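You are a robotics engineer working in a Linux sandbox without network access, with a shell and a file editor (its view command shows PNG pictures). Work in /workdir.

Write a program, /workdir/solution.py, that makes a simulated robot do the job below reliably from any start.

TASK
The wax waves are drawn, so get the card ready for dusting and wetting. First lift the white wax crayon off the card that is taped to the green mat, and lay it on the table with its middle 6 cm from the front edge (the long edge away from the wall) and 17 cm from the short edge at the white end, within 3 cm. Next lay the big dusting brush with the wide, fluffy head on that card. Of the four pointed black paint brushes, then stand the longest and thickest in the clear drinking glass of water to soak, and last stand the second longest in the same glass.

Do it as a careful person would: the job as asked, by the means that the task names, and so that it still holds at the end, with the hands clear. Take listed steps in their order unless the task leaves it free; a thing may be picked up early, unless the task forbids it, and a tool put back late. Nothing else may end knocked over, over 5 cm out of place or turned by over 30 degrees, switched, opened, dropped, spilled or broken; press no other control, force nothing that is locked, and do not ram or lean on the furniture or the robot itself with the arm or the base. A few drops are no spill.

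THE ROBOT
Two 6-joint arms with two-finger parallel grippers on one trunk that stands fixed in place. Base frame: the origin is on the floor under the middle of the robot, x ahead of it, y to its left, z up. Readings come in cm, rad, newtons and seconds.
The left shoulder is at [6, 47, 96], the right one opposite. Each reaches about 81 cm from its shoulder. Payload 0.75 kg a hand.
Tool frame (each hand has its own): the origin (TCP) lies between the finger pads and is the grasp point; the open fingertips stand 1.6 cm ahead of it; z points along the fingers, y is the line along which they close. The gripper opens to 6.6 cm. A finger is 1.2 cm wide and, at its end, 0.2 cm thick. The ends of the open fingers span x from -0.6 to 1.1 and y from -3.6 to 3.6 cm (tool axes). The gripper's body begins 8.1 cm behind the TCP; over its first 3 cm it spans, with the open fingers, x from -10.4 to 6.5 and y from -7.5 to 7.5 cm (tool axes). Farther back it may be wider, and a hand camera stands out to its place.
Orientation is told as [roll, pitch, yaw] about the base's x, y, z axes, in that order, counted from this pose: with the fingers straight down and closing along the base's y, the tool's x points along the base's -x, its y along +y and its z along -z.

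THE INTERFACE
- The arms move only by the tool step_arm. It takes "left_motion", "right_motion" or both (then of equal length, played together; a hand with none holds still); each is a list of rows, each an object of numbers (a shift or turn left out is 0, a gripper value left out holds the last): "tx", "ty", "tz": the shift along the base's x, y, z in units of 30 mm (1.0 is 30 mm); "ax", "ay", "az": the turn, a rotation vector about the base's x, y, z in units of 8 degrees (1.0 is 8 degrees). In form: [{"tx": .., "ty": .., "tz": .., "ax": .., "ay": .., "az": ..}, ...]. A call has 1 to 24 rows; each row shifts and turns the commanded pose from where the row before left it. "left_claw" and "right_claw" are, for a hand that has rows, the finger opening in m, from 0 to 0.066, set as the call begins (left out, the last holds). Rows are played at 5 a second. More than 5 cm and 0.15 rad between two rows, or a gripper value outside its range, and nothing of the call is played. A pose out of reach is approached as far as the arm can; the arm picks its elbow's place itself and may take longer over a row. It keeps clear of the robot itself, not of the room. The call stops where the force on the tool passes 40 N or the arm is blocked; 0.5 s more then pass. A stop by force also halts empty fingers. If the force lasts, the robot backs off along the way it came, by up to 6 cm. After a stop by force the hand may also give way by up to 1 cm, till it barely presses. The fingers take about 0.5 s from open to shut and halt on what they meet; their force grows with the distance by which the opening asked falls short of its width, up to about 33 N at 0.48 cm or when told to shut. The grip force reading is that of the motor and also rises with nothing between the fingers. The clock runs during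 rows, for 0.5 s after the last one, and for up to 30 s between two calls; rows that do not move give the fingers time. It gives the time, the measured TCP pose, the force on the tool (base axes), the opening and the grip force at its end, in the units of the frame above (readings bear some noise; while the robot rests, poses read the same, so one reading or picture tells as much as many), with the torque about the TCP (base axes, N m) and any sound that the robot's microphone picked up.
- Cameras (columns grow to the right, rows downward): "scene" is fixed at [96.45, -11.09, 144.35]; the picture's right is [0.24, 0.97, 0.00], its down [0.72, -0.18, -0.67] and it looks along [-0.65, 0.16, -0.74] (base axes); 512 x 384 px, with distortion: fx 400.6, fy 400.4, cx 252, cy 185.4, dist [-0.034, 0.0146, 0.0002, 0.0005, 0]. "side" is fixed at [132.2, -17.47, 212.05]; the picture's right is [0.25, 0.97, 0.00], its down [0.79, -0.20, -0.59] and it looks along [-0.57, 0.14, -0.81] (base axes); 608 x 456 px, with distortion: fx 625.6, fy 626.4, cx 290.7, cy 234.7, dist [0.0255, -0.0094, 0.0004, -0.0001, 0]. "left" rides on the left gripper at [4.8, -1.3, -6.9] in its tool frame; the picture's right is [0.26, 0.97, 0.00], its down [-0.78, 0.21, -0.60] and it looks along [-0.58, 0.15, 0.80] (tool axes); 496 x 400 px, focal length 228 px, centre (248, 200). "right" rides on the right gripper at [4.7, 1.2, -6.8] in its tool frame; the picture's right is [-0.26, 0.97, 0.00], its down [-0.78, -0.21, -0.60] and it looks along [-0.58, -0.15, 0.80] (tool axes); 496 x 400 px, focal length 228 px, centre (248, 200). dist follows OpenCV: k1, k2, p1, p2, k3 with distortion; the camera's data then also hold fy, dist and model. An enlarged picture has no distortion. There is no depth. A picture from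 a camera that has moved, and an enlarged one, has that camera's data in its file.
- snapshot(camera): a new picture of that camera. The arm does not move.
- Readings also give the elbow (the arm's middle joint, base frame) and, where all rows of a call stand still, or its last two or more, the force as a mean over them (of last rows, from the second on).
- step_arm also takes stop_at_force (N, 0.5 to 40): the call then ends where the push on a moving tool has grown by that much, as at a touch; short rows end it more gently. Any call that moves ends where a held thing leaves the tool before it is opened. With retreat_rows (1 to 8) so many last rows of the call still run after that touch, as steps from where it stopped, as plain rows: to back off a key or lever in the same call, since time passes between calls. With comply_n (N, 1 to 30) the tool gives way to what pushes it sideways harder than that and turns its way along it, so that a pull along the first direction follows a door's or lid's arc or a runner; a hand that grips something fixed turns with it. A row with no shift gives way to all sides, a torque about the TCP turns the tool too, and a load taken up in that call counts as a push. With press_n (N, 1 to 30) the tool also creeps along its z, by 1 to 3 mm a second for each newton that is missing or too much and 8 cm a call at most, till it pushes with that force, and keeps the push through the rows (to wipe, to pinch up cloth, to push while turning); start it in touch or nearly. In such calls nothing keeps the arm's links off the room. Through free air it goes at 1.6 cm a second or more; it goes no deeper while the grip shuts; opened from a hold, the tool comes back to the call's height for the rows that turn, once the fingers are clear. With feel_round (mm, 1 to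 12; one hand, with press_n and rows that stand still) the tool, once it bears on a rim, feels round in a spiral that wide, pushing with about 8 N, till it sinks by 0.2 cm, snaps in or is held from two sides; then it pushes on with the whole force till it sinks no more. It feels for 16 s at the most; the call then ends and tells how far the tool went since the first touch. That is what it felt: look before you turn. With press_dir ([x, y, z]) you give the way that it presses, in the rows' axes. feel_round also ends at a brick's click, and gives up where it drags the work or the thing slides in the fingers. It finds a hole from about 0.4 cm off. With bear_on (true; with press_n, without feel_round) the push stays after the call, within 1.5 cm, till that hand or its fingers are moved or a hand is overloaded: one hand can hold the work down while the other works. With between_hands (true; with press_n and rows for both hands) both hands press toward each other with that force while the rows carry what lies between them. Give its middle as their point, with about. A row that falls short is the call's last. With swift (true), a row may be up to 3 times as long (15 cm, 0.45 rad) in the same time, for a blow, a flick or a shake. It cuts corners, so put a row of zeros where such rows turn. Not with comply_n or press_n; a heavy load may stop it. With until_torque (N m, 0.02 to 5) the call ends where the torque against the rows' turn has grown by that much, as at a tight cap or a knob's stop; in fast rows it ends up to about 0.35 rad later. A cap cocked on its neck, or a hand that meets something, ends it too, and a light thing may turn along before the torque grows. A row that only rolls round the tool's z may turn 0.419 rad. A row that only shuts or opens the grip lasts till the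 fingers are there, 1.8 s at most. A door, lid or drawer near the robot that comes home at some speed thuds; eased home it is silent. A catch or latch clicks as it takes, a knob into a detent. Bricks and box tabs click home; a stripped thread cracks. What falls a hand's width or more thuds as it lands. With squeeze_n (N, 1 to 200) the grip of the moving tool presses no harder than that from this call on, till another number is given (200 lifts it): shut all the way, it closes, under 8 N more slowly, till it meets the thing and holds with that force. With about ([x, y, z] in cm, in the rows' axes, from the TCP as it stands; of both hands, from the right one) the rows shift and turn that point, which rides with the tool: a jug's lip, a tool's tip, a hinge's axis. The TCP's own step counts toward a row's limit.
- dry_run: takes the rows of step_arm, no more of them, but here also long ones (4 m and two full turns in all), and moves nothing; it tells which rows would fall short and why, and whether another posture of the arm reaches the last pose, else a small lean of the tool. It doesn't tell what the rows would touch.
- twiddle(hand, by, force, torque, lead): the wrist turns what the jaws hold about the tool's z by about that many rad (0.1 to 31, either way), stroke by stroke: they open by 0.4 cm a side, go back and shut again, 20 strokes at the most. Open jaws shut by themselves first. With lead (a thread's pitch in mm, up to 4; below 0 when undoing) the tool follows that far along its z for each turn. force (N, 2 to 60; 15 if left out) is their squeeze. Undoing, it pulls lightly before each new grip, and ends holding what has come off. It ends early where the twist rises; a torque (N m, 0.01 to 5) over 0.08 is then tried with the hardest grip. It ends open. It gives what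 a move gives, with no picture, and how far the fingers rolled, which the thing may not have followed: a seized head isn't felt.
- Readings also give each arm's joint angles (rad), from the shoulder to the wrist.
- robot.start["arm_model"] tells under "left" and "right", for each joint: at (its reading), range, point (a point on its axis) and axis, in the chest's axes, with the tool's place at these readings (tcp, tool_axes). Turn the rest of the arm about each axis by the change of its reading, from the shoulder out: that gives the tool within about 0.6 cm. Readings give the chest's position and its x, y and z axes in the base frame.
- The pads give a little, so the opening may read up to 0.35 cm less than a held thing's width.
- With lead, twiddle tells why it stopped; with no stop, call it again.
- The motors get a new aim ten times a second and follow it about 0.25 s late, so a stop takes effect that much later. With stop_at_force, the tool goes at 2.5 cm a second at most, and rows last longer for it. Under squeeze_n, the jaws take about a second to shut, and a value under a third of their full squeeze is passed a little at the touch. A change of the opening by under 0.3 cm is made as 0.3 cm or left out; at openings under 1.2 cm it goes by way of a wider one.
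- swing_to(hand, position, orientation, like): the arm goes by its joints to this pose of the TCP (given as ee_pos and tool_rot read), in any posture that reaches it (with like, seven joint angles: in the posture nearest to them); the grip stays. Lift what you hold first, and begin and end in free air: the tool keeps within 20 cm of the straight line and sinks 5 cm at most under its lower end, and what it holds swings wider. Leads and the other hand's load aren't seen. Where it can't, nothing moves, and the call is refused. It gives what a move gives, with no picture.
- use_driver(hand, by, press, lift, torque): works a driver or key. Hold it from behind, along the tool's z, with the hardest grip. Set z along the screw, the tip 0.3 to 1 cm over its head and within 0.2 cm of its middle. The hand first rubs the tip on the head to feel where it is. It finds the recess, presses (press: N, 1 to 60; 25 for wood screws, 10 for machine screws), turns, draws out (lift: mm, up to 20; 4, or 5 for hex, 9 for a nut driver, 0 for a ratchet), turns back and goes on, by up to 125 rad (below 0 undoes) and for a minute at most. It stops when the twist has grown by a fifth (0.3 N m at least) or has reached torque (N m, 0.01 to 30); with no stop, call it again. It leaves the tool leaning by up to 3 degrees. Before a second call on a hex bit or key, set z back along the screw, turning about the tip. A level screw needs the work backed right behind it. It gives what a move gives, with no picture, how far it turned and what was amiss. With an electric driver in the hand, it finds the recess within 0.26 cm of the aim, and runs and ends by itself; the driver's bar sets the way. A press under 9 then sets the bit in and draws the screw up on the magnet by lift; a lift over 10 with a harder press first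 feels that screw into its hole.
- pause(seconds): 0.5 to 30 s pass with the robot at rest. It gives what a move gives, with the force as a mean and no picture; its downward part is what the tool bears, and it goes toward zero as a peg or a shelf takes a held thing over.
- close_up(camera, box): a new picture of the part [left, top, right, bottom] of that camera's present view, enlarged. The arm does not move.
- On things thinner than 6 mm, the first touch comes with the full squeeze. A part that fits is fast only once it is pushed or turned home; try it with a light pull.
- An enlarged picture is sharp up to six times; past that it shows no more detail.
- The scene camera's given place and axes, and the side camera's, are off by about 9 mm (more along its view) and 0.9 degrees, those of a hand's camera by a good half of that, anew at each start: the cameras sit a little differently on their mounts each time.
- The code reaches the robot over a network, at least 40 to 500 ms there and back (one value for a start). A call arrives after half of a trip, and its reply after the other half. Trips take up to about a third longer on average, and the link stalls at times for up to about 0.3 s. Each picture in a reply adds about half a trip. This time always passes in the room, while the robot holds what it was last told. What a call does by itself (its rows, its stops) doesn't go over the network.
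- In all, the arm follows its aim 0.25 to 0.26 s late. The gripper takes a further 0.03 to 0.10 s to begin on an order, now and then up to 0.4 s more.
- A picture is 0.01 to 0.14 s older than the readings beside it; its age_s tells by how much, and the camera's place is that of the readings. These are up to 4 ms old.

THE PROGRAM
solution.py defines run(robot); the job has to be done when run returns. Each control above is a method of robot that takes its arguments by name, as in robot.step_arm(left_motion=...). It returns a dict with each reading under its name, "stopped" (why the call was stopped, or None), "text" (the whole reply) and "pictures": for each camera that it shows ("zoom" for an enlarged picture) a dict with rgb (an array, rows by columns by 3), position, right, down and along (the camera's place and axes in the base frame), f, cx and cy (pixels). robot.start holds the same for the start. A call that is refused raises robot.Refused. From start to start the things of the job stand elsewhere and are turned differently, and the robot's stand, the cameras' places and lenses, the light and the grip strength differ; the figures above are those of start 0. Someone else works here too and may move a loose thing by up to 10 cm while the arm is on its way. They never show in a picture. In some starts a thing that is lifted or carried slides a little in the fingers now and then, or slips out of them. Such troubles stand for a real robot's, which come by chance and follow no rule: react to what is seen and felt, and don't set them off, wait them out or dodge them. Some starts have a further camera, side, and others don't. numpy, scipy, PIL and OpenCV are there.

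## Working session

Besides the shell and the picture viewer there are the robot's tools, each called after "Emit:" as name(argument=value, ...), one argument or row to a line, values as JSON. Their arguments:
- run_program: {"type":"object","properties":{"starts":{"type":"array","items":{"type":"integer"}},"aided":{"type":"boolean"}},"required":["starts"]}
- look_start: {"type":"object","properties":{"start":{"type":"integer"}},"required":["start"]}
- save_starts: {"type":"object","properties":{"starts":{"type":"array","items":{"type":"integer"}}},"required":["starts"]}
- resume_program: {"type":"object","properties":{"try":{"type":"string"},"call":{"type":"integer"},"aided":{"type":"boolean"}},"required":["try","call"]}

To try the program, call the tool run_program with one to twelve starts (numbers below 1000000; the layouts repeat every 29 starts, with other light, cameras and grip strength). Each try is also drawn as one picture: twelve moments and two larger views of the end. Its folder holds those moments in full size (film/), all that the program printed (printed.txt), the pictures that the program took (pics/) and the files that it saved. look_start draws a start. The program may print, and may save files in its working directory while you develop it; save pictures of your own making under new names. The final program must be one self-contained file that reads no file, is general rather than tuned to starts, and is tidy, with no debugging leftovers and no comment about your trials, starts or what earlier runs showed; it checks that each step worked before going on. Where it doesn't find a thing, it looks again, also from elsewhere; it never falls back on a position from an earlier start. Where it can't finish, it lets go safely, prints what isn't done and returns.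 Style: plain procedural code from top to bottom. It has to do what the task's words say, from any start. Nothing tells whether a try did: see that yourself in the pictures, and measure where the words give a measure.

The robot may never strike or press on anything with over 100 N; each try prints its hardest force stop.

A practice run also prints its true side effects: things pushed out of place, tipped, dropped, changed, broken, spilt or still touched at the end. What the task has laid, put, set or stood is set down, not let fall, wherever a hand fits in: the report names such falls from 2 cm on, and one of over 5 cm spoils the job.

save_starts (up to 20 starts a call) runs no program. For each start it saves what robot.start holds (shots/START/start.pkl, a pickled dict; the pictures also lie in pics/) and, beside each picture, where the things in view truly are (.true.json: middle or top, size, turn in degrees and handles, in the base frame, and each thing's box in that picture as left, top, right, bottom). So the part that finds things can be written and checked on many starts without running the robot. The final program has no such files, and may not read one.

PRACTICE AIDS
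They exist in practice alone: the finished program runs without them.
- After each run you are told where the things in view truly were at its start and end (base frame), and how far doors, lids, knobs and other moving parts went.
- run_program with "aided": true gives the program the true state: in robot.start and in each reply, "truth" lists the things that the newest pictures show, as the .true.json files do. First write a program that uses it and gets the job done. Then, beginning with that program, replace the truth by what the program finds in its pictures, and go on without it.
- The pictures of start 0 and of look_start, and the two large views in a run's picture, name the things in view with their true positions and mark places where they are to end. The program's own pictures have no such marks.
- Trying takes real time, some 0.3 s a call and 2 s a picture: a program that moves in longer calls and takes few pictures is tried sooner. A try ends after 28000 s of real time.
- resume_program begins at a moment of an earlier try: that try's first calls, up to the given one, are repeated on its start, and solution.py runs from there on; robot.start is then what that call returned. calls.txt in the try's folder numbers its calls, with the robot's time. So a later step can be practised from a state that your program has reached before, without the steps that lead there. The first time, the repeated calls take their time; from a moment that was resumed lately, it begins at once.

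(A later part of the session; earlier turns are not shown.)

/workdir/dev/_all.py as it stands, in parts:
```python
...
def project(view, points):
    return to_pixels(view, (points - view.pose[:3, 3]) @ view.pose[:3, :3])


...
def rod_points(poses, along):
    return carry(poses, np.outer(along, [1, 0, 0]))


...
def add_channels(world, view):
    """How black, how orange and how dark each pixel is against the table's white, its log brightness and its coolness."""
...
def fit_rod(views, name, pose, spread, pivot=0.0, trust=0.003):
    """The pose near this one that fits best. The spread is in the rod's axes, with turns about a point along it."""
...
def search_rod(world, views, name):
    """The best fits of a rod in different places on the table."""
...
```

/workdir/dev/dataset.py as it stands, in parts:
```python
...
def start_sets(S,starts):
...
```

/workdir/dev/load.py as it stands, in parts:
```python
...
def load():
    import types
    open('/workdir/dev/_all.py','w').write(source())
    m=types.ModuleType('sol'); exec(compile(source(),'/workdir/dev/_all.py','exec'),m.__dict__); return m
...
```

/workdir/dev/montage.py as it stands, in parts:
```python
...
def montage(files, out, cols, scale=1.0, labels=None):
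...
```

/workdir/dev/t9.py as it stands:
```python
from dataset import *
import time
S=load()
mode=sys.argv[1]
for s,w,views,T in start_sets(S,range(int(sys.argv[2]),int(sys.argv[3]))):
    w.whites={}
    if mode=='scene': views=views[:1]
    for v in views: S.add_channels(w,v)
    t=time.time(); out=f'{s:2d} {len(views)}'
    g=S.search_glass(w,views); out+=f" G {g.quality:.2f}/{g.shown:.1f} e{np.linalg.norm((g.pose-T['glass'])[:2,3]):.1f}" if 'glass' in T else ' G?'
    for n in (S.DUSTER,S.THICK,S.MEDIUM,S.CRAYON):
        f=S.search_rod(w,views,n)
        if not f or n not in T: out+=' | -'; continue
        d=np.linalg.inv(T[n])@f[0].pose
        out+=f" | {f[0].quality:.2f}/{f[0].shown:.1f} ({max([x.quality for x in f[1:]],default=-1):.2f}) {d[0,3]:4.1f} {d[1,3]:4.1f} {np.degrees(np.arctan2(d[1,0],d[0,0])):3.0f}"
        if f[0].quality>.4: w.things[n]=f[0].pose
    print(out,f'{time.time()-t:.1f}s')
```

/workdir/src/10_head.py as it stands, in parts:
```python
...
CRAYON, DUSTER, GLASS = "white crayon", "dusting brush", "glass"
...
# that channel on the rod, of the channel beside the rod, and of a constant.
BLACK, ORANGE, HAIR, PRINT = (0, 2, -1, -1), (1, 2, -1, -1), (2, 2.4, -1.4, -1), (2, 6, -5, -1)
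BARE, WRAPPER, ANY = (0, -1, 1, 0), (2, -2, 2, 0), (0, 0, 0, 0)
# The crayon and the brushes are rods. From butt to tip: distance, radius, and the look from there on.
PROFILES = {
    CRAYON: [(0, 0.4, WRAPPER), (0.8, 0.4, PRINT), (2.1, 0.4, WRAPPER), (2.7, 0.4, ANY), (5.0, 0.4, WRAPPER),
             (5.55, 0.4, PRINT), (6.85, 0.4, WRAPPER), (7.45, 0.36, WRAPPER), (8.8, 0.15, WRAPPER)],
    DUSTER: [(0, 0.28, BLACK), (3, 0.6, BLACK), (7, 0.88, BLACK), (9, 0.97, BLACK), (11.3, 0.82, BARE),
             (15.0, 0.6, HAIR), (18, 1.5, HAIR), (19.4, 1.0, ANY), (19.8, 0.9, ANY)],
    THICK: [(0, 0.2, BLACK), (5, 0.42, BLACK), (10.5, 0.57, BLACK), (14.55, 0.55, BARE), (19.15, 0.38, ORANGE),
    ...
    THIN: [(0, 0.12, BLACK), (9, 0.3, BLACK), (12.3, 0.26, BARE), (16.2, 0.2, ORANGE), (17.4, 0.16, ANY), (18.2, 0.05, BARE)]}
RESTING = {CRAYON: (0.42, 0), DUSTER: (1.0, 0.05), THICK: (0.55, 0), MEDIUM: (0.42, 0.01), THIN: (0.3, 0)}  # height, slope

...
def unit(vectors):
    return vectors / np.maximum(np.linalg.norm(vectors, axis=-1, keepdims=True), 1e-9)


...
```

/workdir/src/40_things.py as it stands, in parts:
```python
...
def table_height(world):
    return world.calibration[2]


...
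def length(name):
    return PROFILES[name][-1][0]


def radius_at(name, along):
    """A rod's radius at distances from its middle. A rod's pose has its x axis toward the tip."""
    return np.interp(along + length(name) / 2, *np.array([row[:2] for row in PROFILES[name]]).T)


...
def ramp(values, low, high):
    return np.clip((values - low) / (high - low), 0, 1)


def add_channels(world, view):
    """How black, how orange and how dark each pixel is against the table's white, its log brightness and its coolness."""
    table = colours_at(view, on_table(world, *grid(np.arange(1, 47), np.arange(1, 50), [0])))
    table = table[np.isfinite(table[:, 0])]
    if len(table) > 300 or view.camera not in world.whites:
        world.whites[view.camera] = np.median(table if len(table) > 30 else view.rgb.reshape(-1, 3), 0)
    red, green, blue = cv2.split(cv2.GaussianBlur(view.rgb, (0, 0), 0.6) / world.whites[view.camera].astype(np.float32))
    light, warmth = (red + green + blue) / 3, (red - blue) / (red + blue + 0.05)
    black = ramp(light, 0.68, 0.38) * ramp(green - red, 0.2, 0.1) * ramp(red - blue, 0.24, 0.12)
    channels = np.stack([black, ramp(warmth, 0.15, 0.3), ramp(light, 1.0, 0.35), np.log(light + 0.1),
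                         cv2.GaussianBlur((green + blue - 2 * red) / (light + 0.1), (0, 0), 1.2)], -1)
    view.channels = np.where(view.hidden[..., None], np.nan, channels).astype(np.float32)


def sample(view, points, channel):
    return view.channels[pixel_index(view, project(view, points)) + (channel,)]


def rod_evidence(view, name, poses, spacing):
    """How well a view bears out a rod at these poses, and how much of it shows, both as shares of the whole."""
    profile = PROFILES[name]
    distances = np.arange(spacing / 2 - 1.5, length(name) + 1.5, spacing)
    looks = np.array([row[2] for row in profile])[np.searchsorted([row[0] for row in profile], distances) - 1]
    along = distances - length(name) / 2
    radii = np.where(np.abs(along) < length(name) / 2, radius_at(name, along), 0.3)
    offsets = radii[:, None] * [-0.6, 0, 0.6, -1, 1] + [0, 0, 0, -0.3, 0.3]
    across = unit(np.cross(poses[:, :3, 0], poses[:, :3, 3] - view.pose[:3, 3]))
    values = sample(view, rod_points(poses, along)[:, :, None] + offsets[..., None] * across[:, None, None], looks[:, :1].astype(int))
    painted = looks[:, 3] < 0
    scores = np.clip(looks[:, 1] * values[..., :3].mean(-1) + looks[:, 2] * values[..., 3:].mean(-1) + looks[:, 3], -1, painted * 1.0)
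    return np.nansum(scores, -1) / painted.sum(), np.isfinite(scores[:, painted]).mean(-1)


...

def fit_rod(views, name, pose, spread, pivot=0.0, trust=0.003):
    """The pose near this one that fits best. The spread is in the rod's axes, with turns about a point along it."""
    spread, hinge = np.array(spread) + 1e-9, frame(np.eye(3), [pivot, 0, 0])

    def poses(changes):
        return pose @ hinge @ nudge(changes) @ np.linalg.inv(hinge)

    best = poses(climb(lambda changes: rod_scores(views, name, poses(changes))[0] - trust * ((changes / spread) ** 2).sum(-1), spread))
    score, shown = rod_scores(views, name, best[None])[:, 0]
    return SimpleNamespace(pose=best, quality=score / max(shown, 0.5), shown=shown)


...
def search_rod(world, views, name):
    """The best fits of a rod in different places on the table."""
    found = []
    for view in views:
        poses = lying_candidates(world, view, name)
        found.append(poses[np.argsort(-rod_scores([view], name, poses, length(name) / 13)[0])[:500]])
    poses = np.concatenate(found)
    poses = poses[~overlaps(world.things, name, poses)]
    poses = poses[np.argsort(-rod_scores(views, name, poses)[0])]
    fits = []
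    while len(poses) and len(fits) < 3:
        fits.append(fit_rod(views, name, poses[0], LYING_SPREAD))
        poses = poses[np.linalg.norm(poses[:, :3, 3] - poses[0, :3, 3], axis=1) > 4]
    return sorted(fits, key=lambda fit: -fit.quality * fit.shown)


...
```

```bash
cd /workdir && python - <<'E'
p='src/40_things.py'; s=open(p).read()
a=s.index("    black = ramp(light"); b=s.index("    view.channels =")
s=s[:a]+'''    span = int(4 * view.focal / (view.pose[2, 3] - table_height(world))) | 1
    lit = cv2.morphologyEx(cv2.medianBlur(light, 5), cv2.MORPH_CLOSE, np.ones((span, span)))
    shade, plain = light / np.clip(cv2.blur(lit, (5, 5)), 0.6, 1.15), ramp(green - red, 0.16, 0.08)
    channels = np.stack([ramp(shade, 0.68, 0.38) * plain * ramp(red - blue, 0.24, 0.12), ramp(warmth, 0.15, 0.3),
                         ramp(shade, 0.95, 0.3) * plain, np.log(light + 0.1),
                         cv2.GaussianBlur((green + blue - 2 * red) / (light + 0.1), (0, 0), 1.2)], -1)
'''+s[b:]
s=s.replace("looks[:, 2] * values[..., 3:].mean(-1)","looks[:, 2] * values[..., 3:].max(-1)")
open(p,'w').write(s)
p='src/10_head.py'; s=open(p).read()
s=s.replace("(2, 6, -5, -1)","(2, 7, -7, -1)")
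open(p,'w').write(s)
E
export OPENBLAS_NUM_THREADS=1; python dev/t9.py scene 0 24
```

```text
 0 1 G 0.49/1.0 e0.1 | 0.82/1.0 (0.53)  0.5 -0.1   0 | 0.92/1.0 (0.40)  0.0  0.0  -0 | 0.78/1.0 (0.41) -0.1 -0.0   0 | 0.75/1.0 (0.65)  0.1 -0.3   2 4.3s
 1 1 G 0.48/1.0 e0.1 | 0.71/1.0 (0.37)  0.7 -0.1  -0 | 0.86/1.0 (0.38)  0.3 -0.0  -0 | 0.77/1.0 (0.42) -0.1  0.0   0 | 0.73/1.0 (0.93)  0.1 -0.3   0 4.8s
 2 1 G 0.73/1.0 e0.0 | 0.89/1.0 (0.52)  0.5 -0.1   0 | 0.91/1.0 (0.49) -0.1 -0.1  -1 | 0.88/1.0 (0.52) -0.1 -0.1  -1 | 0.87/1.0 (0.99) 33.2  9.0 142 3.7s
 3 1 G 0.41/1.0 e0.1 | 0.78/1.0 (0.44)  0.7 -0.2  -1 | 0.82/1.0 (0.28) -0.1  0.0   0 | 0.60/1.0 (0.38)  0.1 -0.0   1 | 0.61/1.0 (1.00)  2.8 -34.2  93 3.4s
 4 1 G 0.79/1.0 e0.1 | 0.88/1.0 (0.53)  0.5 -0.0  -1 | 0.90/1.0 (0.34) -0.1  0.1   0 | 0.79/1.0 (0.49)  0.0  0.0  -0 | 0.72/1.0 (0.70) 32.3 18.8  62 4.1s
 5 1 G 0.92/1.0 e0.1 | 0.88/1.0 (0.57)  0.5  0.1  -0 | 0.82/1.0 (0.41) -0.1  0.1   0 | 0.87/1.0 (0.48) -0.3  0.0   0 | 0.93/1.0 (0.74) 27.5 10.3 -120 4.6s
 6 1 G 0.85/1.0 e0.1 | 0.84/1.0 (0.53)  0.5 -0.0  -0 | 0.71/1.0 (0.43) -0.0  0.1  -0 | 0.90/1.0 (0.50) -0.1 -0.0  -0 | 0.94/1.0 (0.73) 28.2 16.2  78 4.6s
 7 1 G 0.76/1.0 e0.1 | 0.86/1.0 (0.58)  0.4 -0.0   0 | 0.73/1.0 (0.30) -0.0  0.3  -0 | 0.71/1.0 (0.39) -0.0  0.0  -1 | 0.91/1.0 (0.80) 29.8 13.9  83 5.2s
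 8 1 G 0.81/1.0 e0.1 | 0.58/1.0 (0.41) -0.5  0.8   2 | 0.91/1.0 (0.38)  0.2  0.1  -0 | 0.76/1.0 (0.75)  0.1  0.0  -0 | 0.84/1.0 (0.78) 21.4  3.2 168 3.4s
 9 1 G 0.57/1.0 e0.1 | 0.89/1.0 (0.54)  0.5  0.1   0 | 0.86/1.0 (0.31) -0.0  0.1  -0 | 0.70/1.0 (0.37)  0.1  0.0   1 | 0.72/1.0 (0.71)  1.2 -0.8   0 3.7s
10 1 G 0.33/1.0 e0.1 | 0.67/1.0 (0.65)  1.0 -0.1   0 | 0.79/1.0 (0.36)  0.0 -0.1  -0 | 0.55/1.0 (0.45)  0.4 -0.1   0 | 0.85/1.0 (0.75) -10.1 -28.5 -88 4.4s
11 1 G 0.73/1.0 e0.1 | 0.83/1.0 (0.55)  0.5 -0.0  -0 | 0.72/1.0 (0.41)  0.1 -0.1  -0 | 0.90/1.0 (0.89) -0.3 -0.0   0 | 0.89/1.0 (0.72) 34.4 11.2 -96 5.0s
12 1 G 0.47/1.0 e0.3 | 0.80/1.0 (0.49)  0.6 -0.2   0 | 0.94/1.0 (0.39)  0.0 -0.1  -0 | 0.73/1.0 (0.49)  0.1 -0.0   0 | 0.80/1.0 (0.67) -11.5 -23.1  90 4.9s
13 1 G 0.74/1.0 e0.0 | 0.86/1.0 (0.34)  0.5 -0.1   0 | 0.91/1.0 (0.35)  0.0  0.0   0 | 0.56/1.0 (0.42)  0.1 -0.0  -0 | 0.80/1.0 (1.00) -10.8 -25.3  91 5.4s
14 1 G 0.77/1.0 e0.2 | 0.64/1.0 (0.47)  0.5 -0.4  -0 | 0.81/1.0 (0.21) -0.0 -0.3  -0 | 0.58/1.0 (0.37)  0.0  0.2  -0 | 0.93/1.0 (0.75) 18.4  5.6 -59 4.1s
15 1 G 0.51/1.0 e0.1 | 0.80/1.0 (0.48)  0.5 -0.2   0 | 0.91/1.0 (0.44)  0.1  0.0  -0 | 0.94/1.0 (0.55) -0.0  0.0  -0 | 0.55/1.0 (0.95)  3.0 -34.0  89 5.0s
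16 1 G 0.53/1.0 e0.1 | 0.88/1.0 (0.51)  0.5 -0.1  -0 | 0.87/1.0 (0.34) -0.1  0.1  -0 | 0.71/1.0 (0.44)  0.3 -0.0  -0 | 0.72/1.0 (0.82) 29.3 18.0 -114 4.1s
17 1 G 0.82/1.0 e0.1 | 0.58/1.0 (0.58)  1.0  0.1  -1 | 0.82/1.0 (0.44)  0.1 -0.1  -0 | 0.85/1.0 (0.54) -0.3 -0.0  -0 | 0.89/1.0 (0.76) 29.5 14.5  73 4.7s
18 1 G 0.64/1.0 e0.1 | 0.80/1.0 (0.44)  0.6 -0.2   0 | 0.92/1.0 (0.39)  0.1 -0.0  -0 | 0.86/1.0 (0.47) -0.1 -0.1  -0 | 0.85/1.0 (0.75) 34.4  1.0  -5 4.2s
19 1 G 0.58/1.0 e0.0 | 0.88/1.0 (0.48)  0.6 -0.1   0 | 0.89/1.0 (0.32) -0.0  0.0  -0 | 0.57/1.0 (0.31) -0.0 -0.0  -0 | 0.73/1.0 (1.00) -1.2 -0.3 179 3.8s
20 1 G 0.59/1.0 e0.2 | 0.59/1.0 (0.59) 17.6  8.2 -94 | 0.41/1.0 (0.30)  7.3 -13.1  93 | 0.11/1.0 (0.10)  1.3 -5.3   2 | 0.88/1.0 (1.00) 14.5  6.7 -120 3.9s
21 1 G 0.57/1.0 e0.1 | 0.87/1.0 (0.55)  0.6 -0.1   0 | 0.84/1.0 (0.30)  0.0  0.1   0 | 0.54/1.0 (0.40) -0.2  0.0  -0 | 0.62/1.0 (1.00) -1.1 -0.4 -177 3.3s
22 1 G 0.79/1.0 e0.1 | 0.87/1.0 (0.53)  0.6  0.1   0 | 0.89/1.0 (0.51) -0.1  0.1  -0 | 0.85/1.0 (0.50) -0.2  0.1   0 | 0.85/1.0 (0.81) -0.2 -0.2   2 2.2s
23 1 G 0.61/1.0 e0.2 | 0.78/1.0 (0.49)  0.8  0.2  -0 | 0.87/1.0 (0.44) -0.1  0.1  -0 | 0.76/1.0 (0.37) -0.1 -0.0  -0 | 1.00/0.5 (1.00) -8.6 -17.3 -39 1.6s
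```

```bash
cd /workdir && python - <<'E'
p='src/10_head.py'; s=open(p).read()
s=s.replace("BARE, WRAPPER, ANY = (0, -1, 1, 0), (2, -2, 2, 0), (0, 0, 0, 0)","BARE, WRAPPER, LABEL, ANY = (0, -1, 1, 0), (2, -6, -3, 0.9), (2, -2, -3, 1.2), (0, 0, 0, 0)")
s=s.replace("(2.7, 0.4, ANY)","(2.7, 0.4, LABEL)")
open(p,'w').write(s)
E
cat > dev/t12.py <<'E'
from dataset import *
S=load(); ims=[]; labs=[]
for s,w,views,T in start_sets(S,range(40)):
    w.whites={}; v=views[0]; S.add_channels(w,v)
    w.things={n:P for n,P in T.items() if n in (S.DUSTER,S.THICK,S.MEDIUM)}
    if S.CRAYON not in T: continue
    f=S.search_rod(w,[v],S.CRAYON); true=S.fit_rod([v],S.CRAYON,T[S.CRAYON],S.LYING_SPREAD)
    bad=[x for x in f if np.linalg.norm((x.pose-T[S.CRAYON])[:3,3])>3]
    for x,tag in [(true,'T')]+[(b,'F') for b in bad[:1]]:
        p=S.project(v,x.pose[:3,3]); k=v.focal/np.linalg.norm(x.pose[:3,3]-v.pose[:3,3])*7
        M=np.array([[80/k,0,80-p[0]*80/k],[0,80/k,80-p[1]*80/k]])
        im=cv2.warpAffine(v.rgb[...,::-1].astype(np.uint8),M,(160,160),flags=cv2.INTER_CUBIC)
        for q in S.project(v,S.rod_points(x.pose,[-4.4,4.4])): cv2.circle(im,tuple((M@np.r_[q,1]).astype(int)),2,(0,0,255),-1)
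        if tag=='F' and x.quality>.35 or tag=='T' and x.quality<.6: ims.append(im); labs.append(f'{s}{tag} {x.quality:.2f} {x.shown:.1f}')
    print(s,round(true.quality,2),[round(float(b.quality),2) for b in bad[:1]],end='; ')
montage(ims,'dev/m1.png',10,1,labs)
E
python dev/t12.py
```

```text
0 -0.42 [-0.26]; 1 -0.41 [0.99]; 2 -0.62 [0.06]; 3 -0.4 [0.16]; 4 -0.4 [0.11]; 5 -0.49 [0.47]; 6 -0.64 [0.37]; 7 -0.65 [0.2]; 8 0.47 [0.15]; 9 -0.54 [0.08]; 10 0.01 [0.08]; 11 -0.57 [-0.13]; 12 0.53 [-0.22]; 13 -0.47 [0.28]; 14 0.28 [-0.12]; 15 -0.5 [0.18]; 16 -0.53 [0.32]; 17 -0.52 [0.28]; 18 -0.24 [0.62]; 19 -0.26 [0.17]; 20 -0.33 [0.75]; 21 -0.14 [0.55]; 22 -0.42 [0.22]; 23 -0.31 [0.55]; 24 -0.5 [-0.04]; 25 -0.5 [-0.17]; 26 -0.62 [-0.18]; 27 -0.48 [0.36]; 28 -0.46 [-0.19]; 29 -0.46 [-0.21]; 30 -0.46 [-0.02]; 31 -0.13 [0.18]; 32 -0.2 [0.32]; 33 -0.57 [-0.07]; 34 -0.27 [0.26]; 35 -0.49 [0.6]; 36 -0.25 [0.37]; 37 -0.12 [0.48]; 38 -0.1 [0.33]; 39 -0.59 [0.0]; 
```

View /workdir/dev/m1.png

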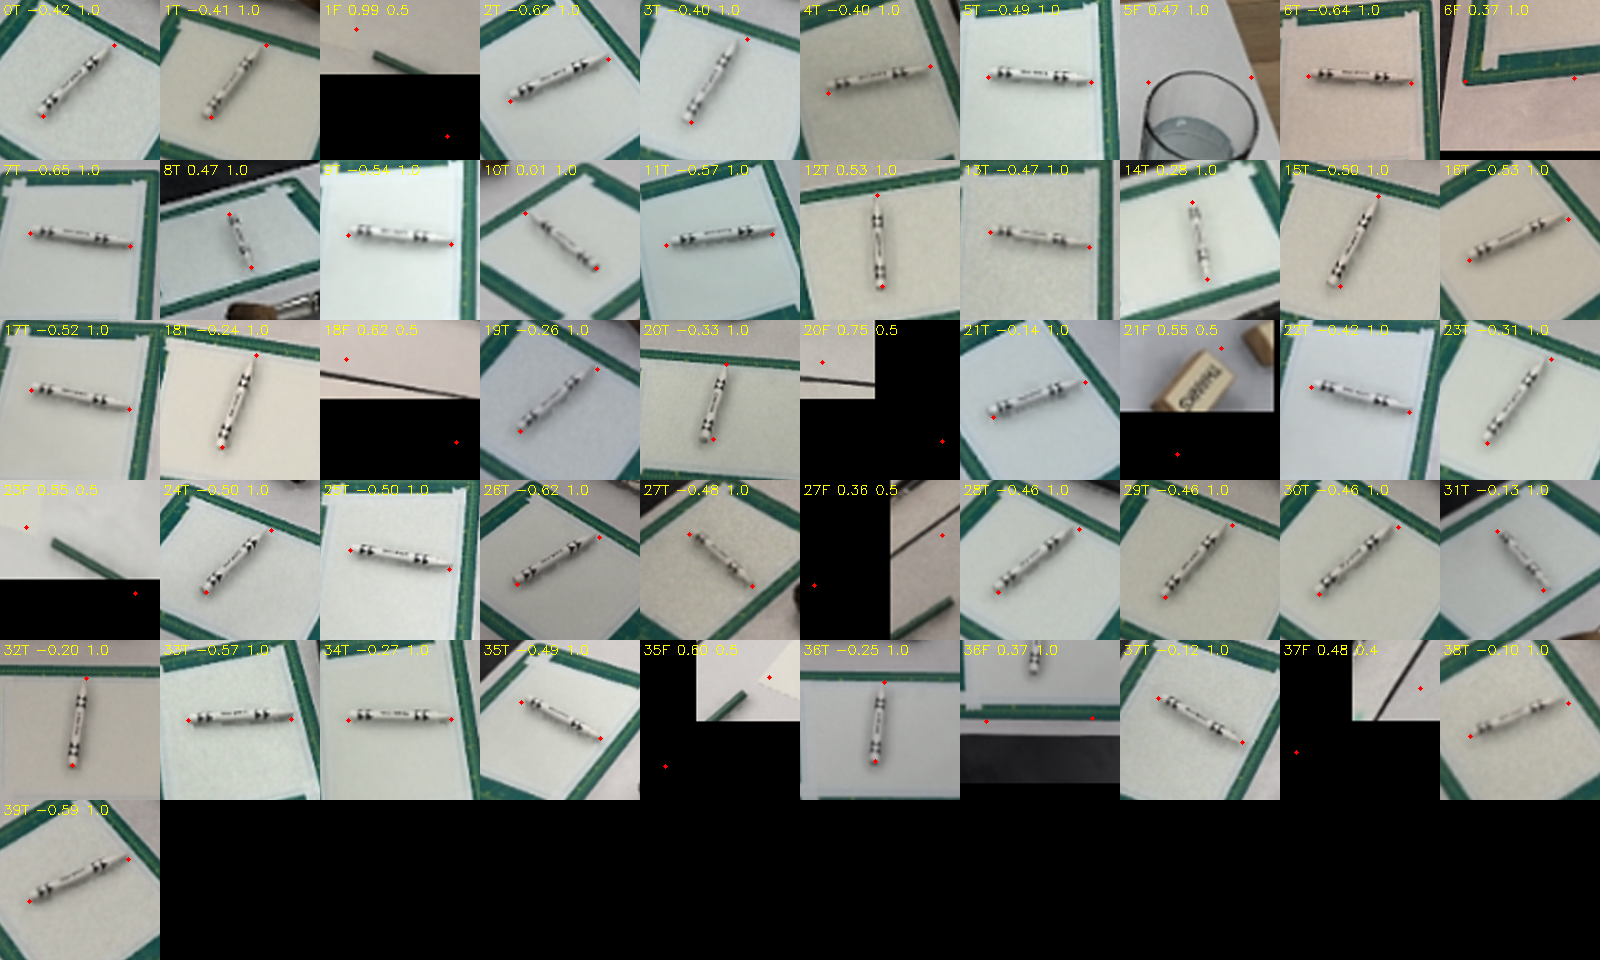

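```bash
cd /workdir && python - <<'E'
p='src/10_head.py'; s=open(p).read()
s=s.replace("BLACK, ORANGE, HAIR, PRINT = (0, 2, -1, -1), (1, 2, -1, -1), (2, 2.4, -1.4, -1), (2, 7, -7, -1)\nBARE, WRAPPER, LABEL, ANY = (0, -1, 1, 0), (2, -6, -3, 0.9), (2, -2, -3, 1.2), (0, 0, 0, 0)",
"BLACK, ORANGE, HAIR, BARE, ANY = (0, 2, -1, -1), (1, 2, -1, -1), (2, 2.4, -1.4, -1), (0, -1, 1, 0), (0, 0, 0, 0)")
a=s.index("    CRAYON: [(0"); b=s.index("    DUSTER: [(0")
s=s[:a]+"    CRAYON: [(0, 0.4, ANY), (7.45, 0.4, ANY), (8.8, 0.15, ANY)],\n"+s[b:]
s=s.replace("RESTING = {","CRAYON_PRINT = ([0.65, 0.95, 1.95, 2.25, 2.6, 2.9, 4.8, 5.1, 5.4, 5.7, 6.7, 7.0], [0, 1, 1, 0, 0, 0.3, 0.3, 0, 0, 1, 1, 0])  # distance, ink\nRESTING = {")
open(p,'w').write(s)
p='src/40_things.py'; s=open(p).read()
a=s.index("def rod_evidence"); b=s.index("def fit_rod")
s=s[:a]+'''def rod_samples(view, name, poses, distances, channels):
    """A channel's mean across the rod at each distance from its butt, and its two values beside the rod."""
    along = distances - length(name) / 2
    offsets = np.outer(np.maximum(radius_at(name, along), 0.15), [-0.6, 0, 0.6, -1, 1]) + [0, 0, 0, -0.3, 0.3]
    across = unit(np.cross(poses[:, :3, 0], poses[:, :3, 3] - view.pose[:3, 3]))
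    values = sample(view, rod_points(poses, along)[:, :, None] + offsets[..., None] * across[:, None, None], channels)
    return values[..., :3].mean(-1), values[..., 3:]


def brush_evidence(view, name, poses, count):
    """How well a view bears out a brush at these poses, and how much of it shows, both as shares of the whole."""
    distances, profile = np.linspace(-1.2, length(name) + 1.2, count), PROFILES[name]
    looks = np.array([row[2] for row in profile])[np.searchsorted([row[0] for row in profile], distances) - 1]
    inside, beside = rod_samples(view, name, poses, distances, looks[:, :1].astype(int))
    painted = looks[:, 3] < 0
    scores = np.clip(looks[:, 1] * inside + looks[:, 2] * beside.max(-1) + looks[:, 3], -1, painted * 1.0)
    return np.nansum(scores, -1) / painted.sum(), np.isfinite(scores[:, painted]).mean(-1)


def crayon_evidence(view, name, poses, count):
    """The same for the crayon, which is white on white: by the likeness of its two printed bands."""
    distances = np.linspace(0, 8.2, count)
    inside, beside = rod_samples(view, name, poses, distances, 3)
    rows = np.concatenate([inside[..., None], beside], -1)
    shown = np.isfinite(rows).all(-1, keepdims=True)
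    rows = np.where(shown, rows, 0)
    rows = shown * (rows - rows.sum(1, keepdims=True) / np.maximum(shown.sum(1, keepdims=True), 1))
    ink = np.interp(distances, *CRAYON_PRINT)
    likeness = rows[..., 0] @ unit(ink.mean() - ink) / np.sqrt((rows ** 2).sum((1, 2)) + 0.003 * count)
    share = np.where(shown.mean((1, 2)) > 0.8, 1, 0)
    return (2.5 * likeness - 1.2) * share, share


def rod_scores(views, name, poses, count=50):
    evidence = crayon_evidence if name == CRAYON else brush_evidence
    return np.sum([evidence(view, name, poses, count) for view in views], 0)


'''+s[b:]
s=s.replace("rod_scores([view], name, poses, length(name) / 13)","rod_scores([view], name, poses, 16)")
open(p,'w').write(s)
E
python dev/t12.py
```

```text
0 0.86 [0.1]; 1 0.82 [0.13]; 2 0.84 [0.2]; 3 0.72 [0.08]; 4 0.86 [0.13]; 5 0.86 [0.0]; 6 0.88 [0.1]; 7 0.83 [0.11]; 8 0.72 [0.23]; 9 0.83 [0.03]; 10 0.85 [0.15]; 11 0.87 [0.0]; 12 0.81 [0.06]; 13 0.83 [0.22]; 14 0.58 [0.22]; 15 0.8 [0.0]; 16 0.78 [0.27]; 17 0.88 [0.22]; 18 0.82 [0.0]; 19 0.81 [0.03]; 20 0.79 [0.3]; 21 0.78 [0.0]; 22 0.86 [0.3]; 23 0.82 [0.06]; 24 0.91 [0.0]; 25 0.89 [0.12]; 26 0.78 [0.0]; 27 0.84 [0.0]; 28 0.8 [0.08]; 29 0.8 [0.08]; 30 0.88 [0.23]; 31 0.75 [0.18]; 32 0.84 [0.0]; 33 0.73 [0.08]; 34 0.87 [0.23]; 35 0.89 [0.11]; 36 0.72 [0.0]; 37 0.89 [0.0]; 38 0.75 [0.0]; 39 0.83 [0.33]; 
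```

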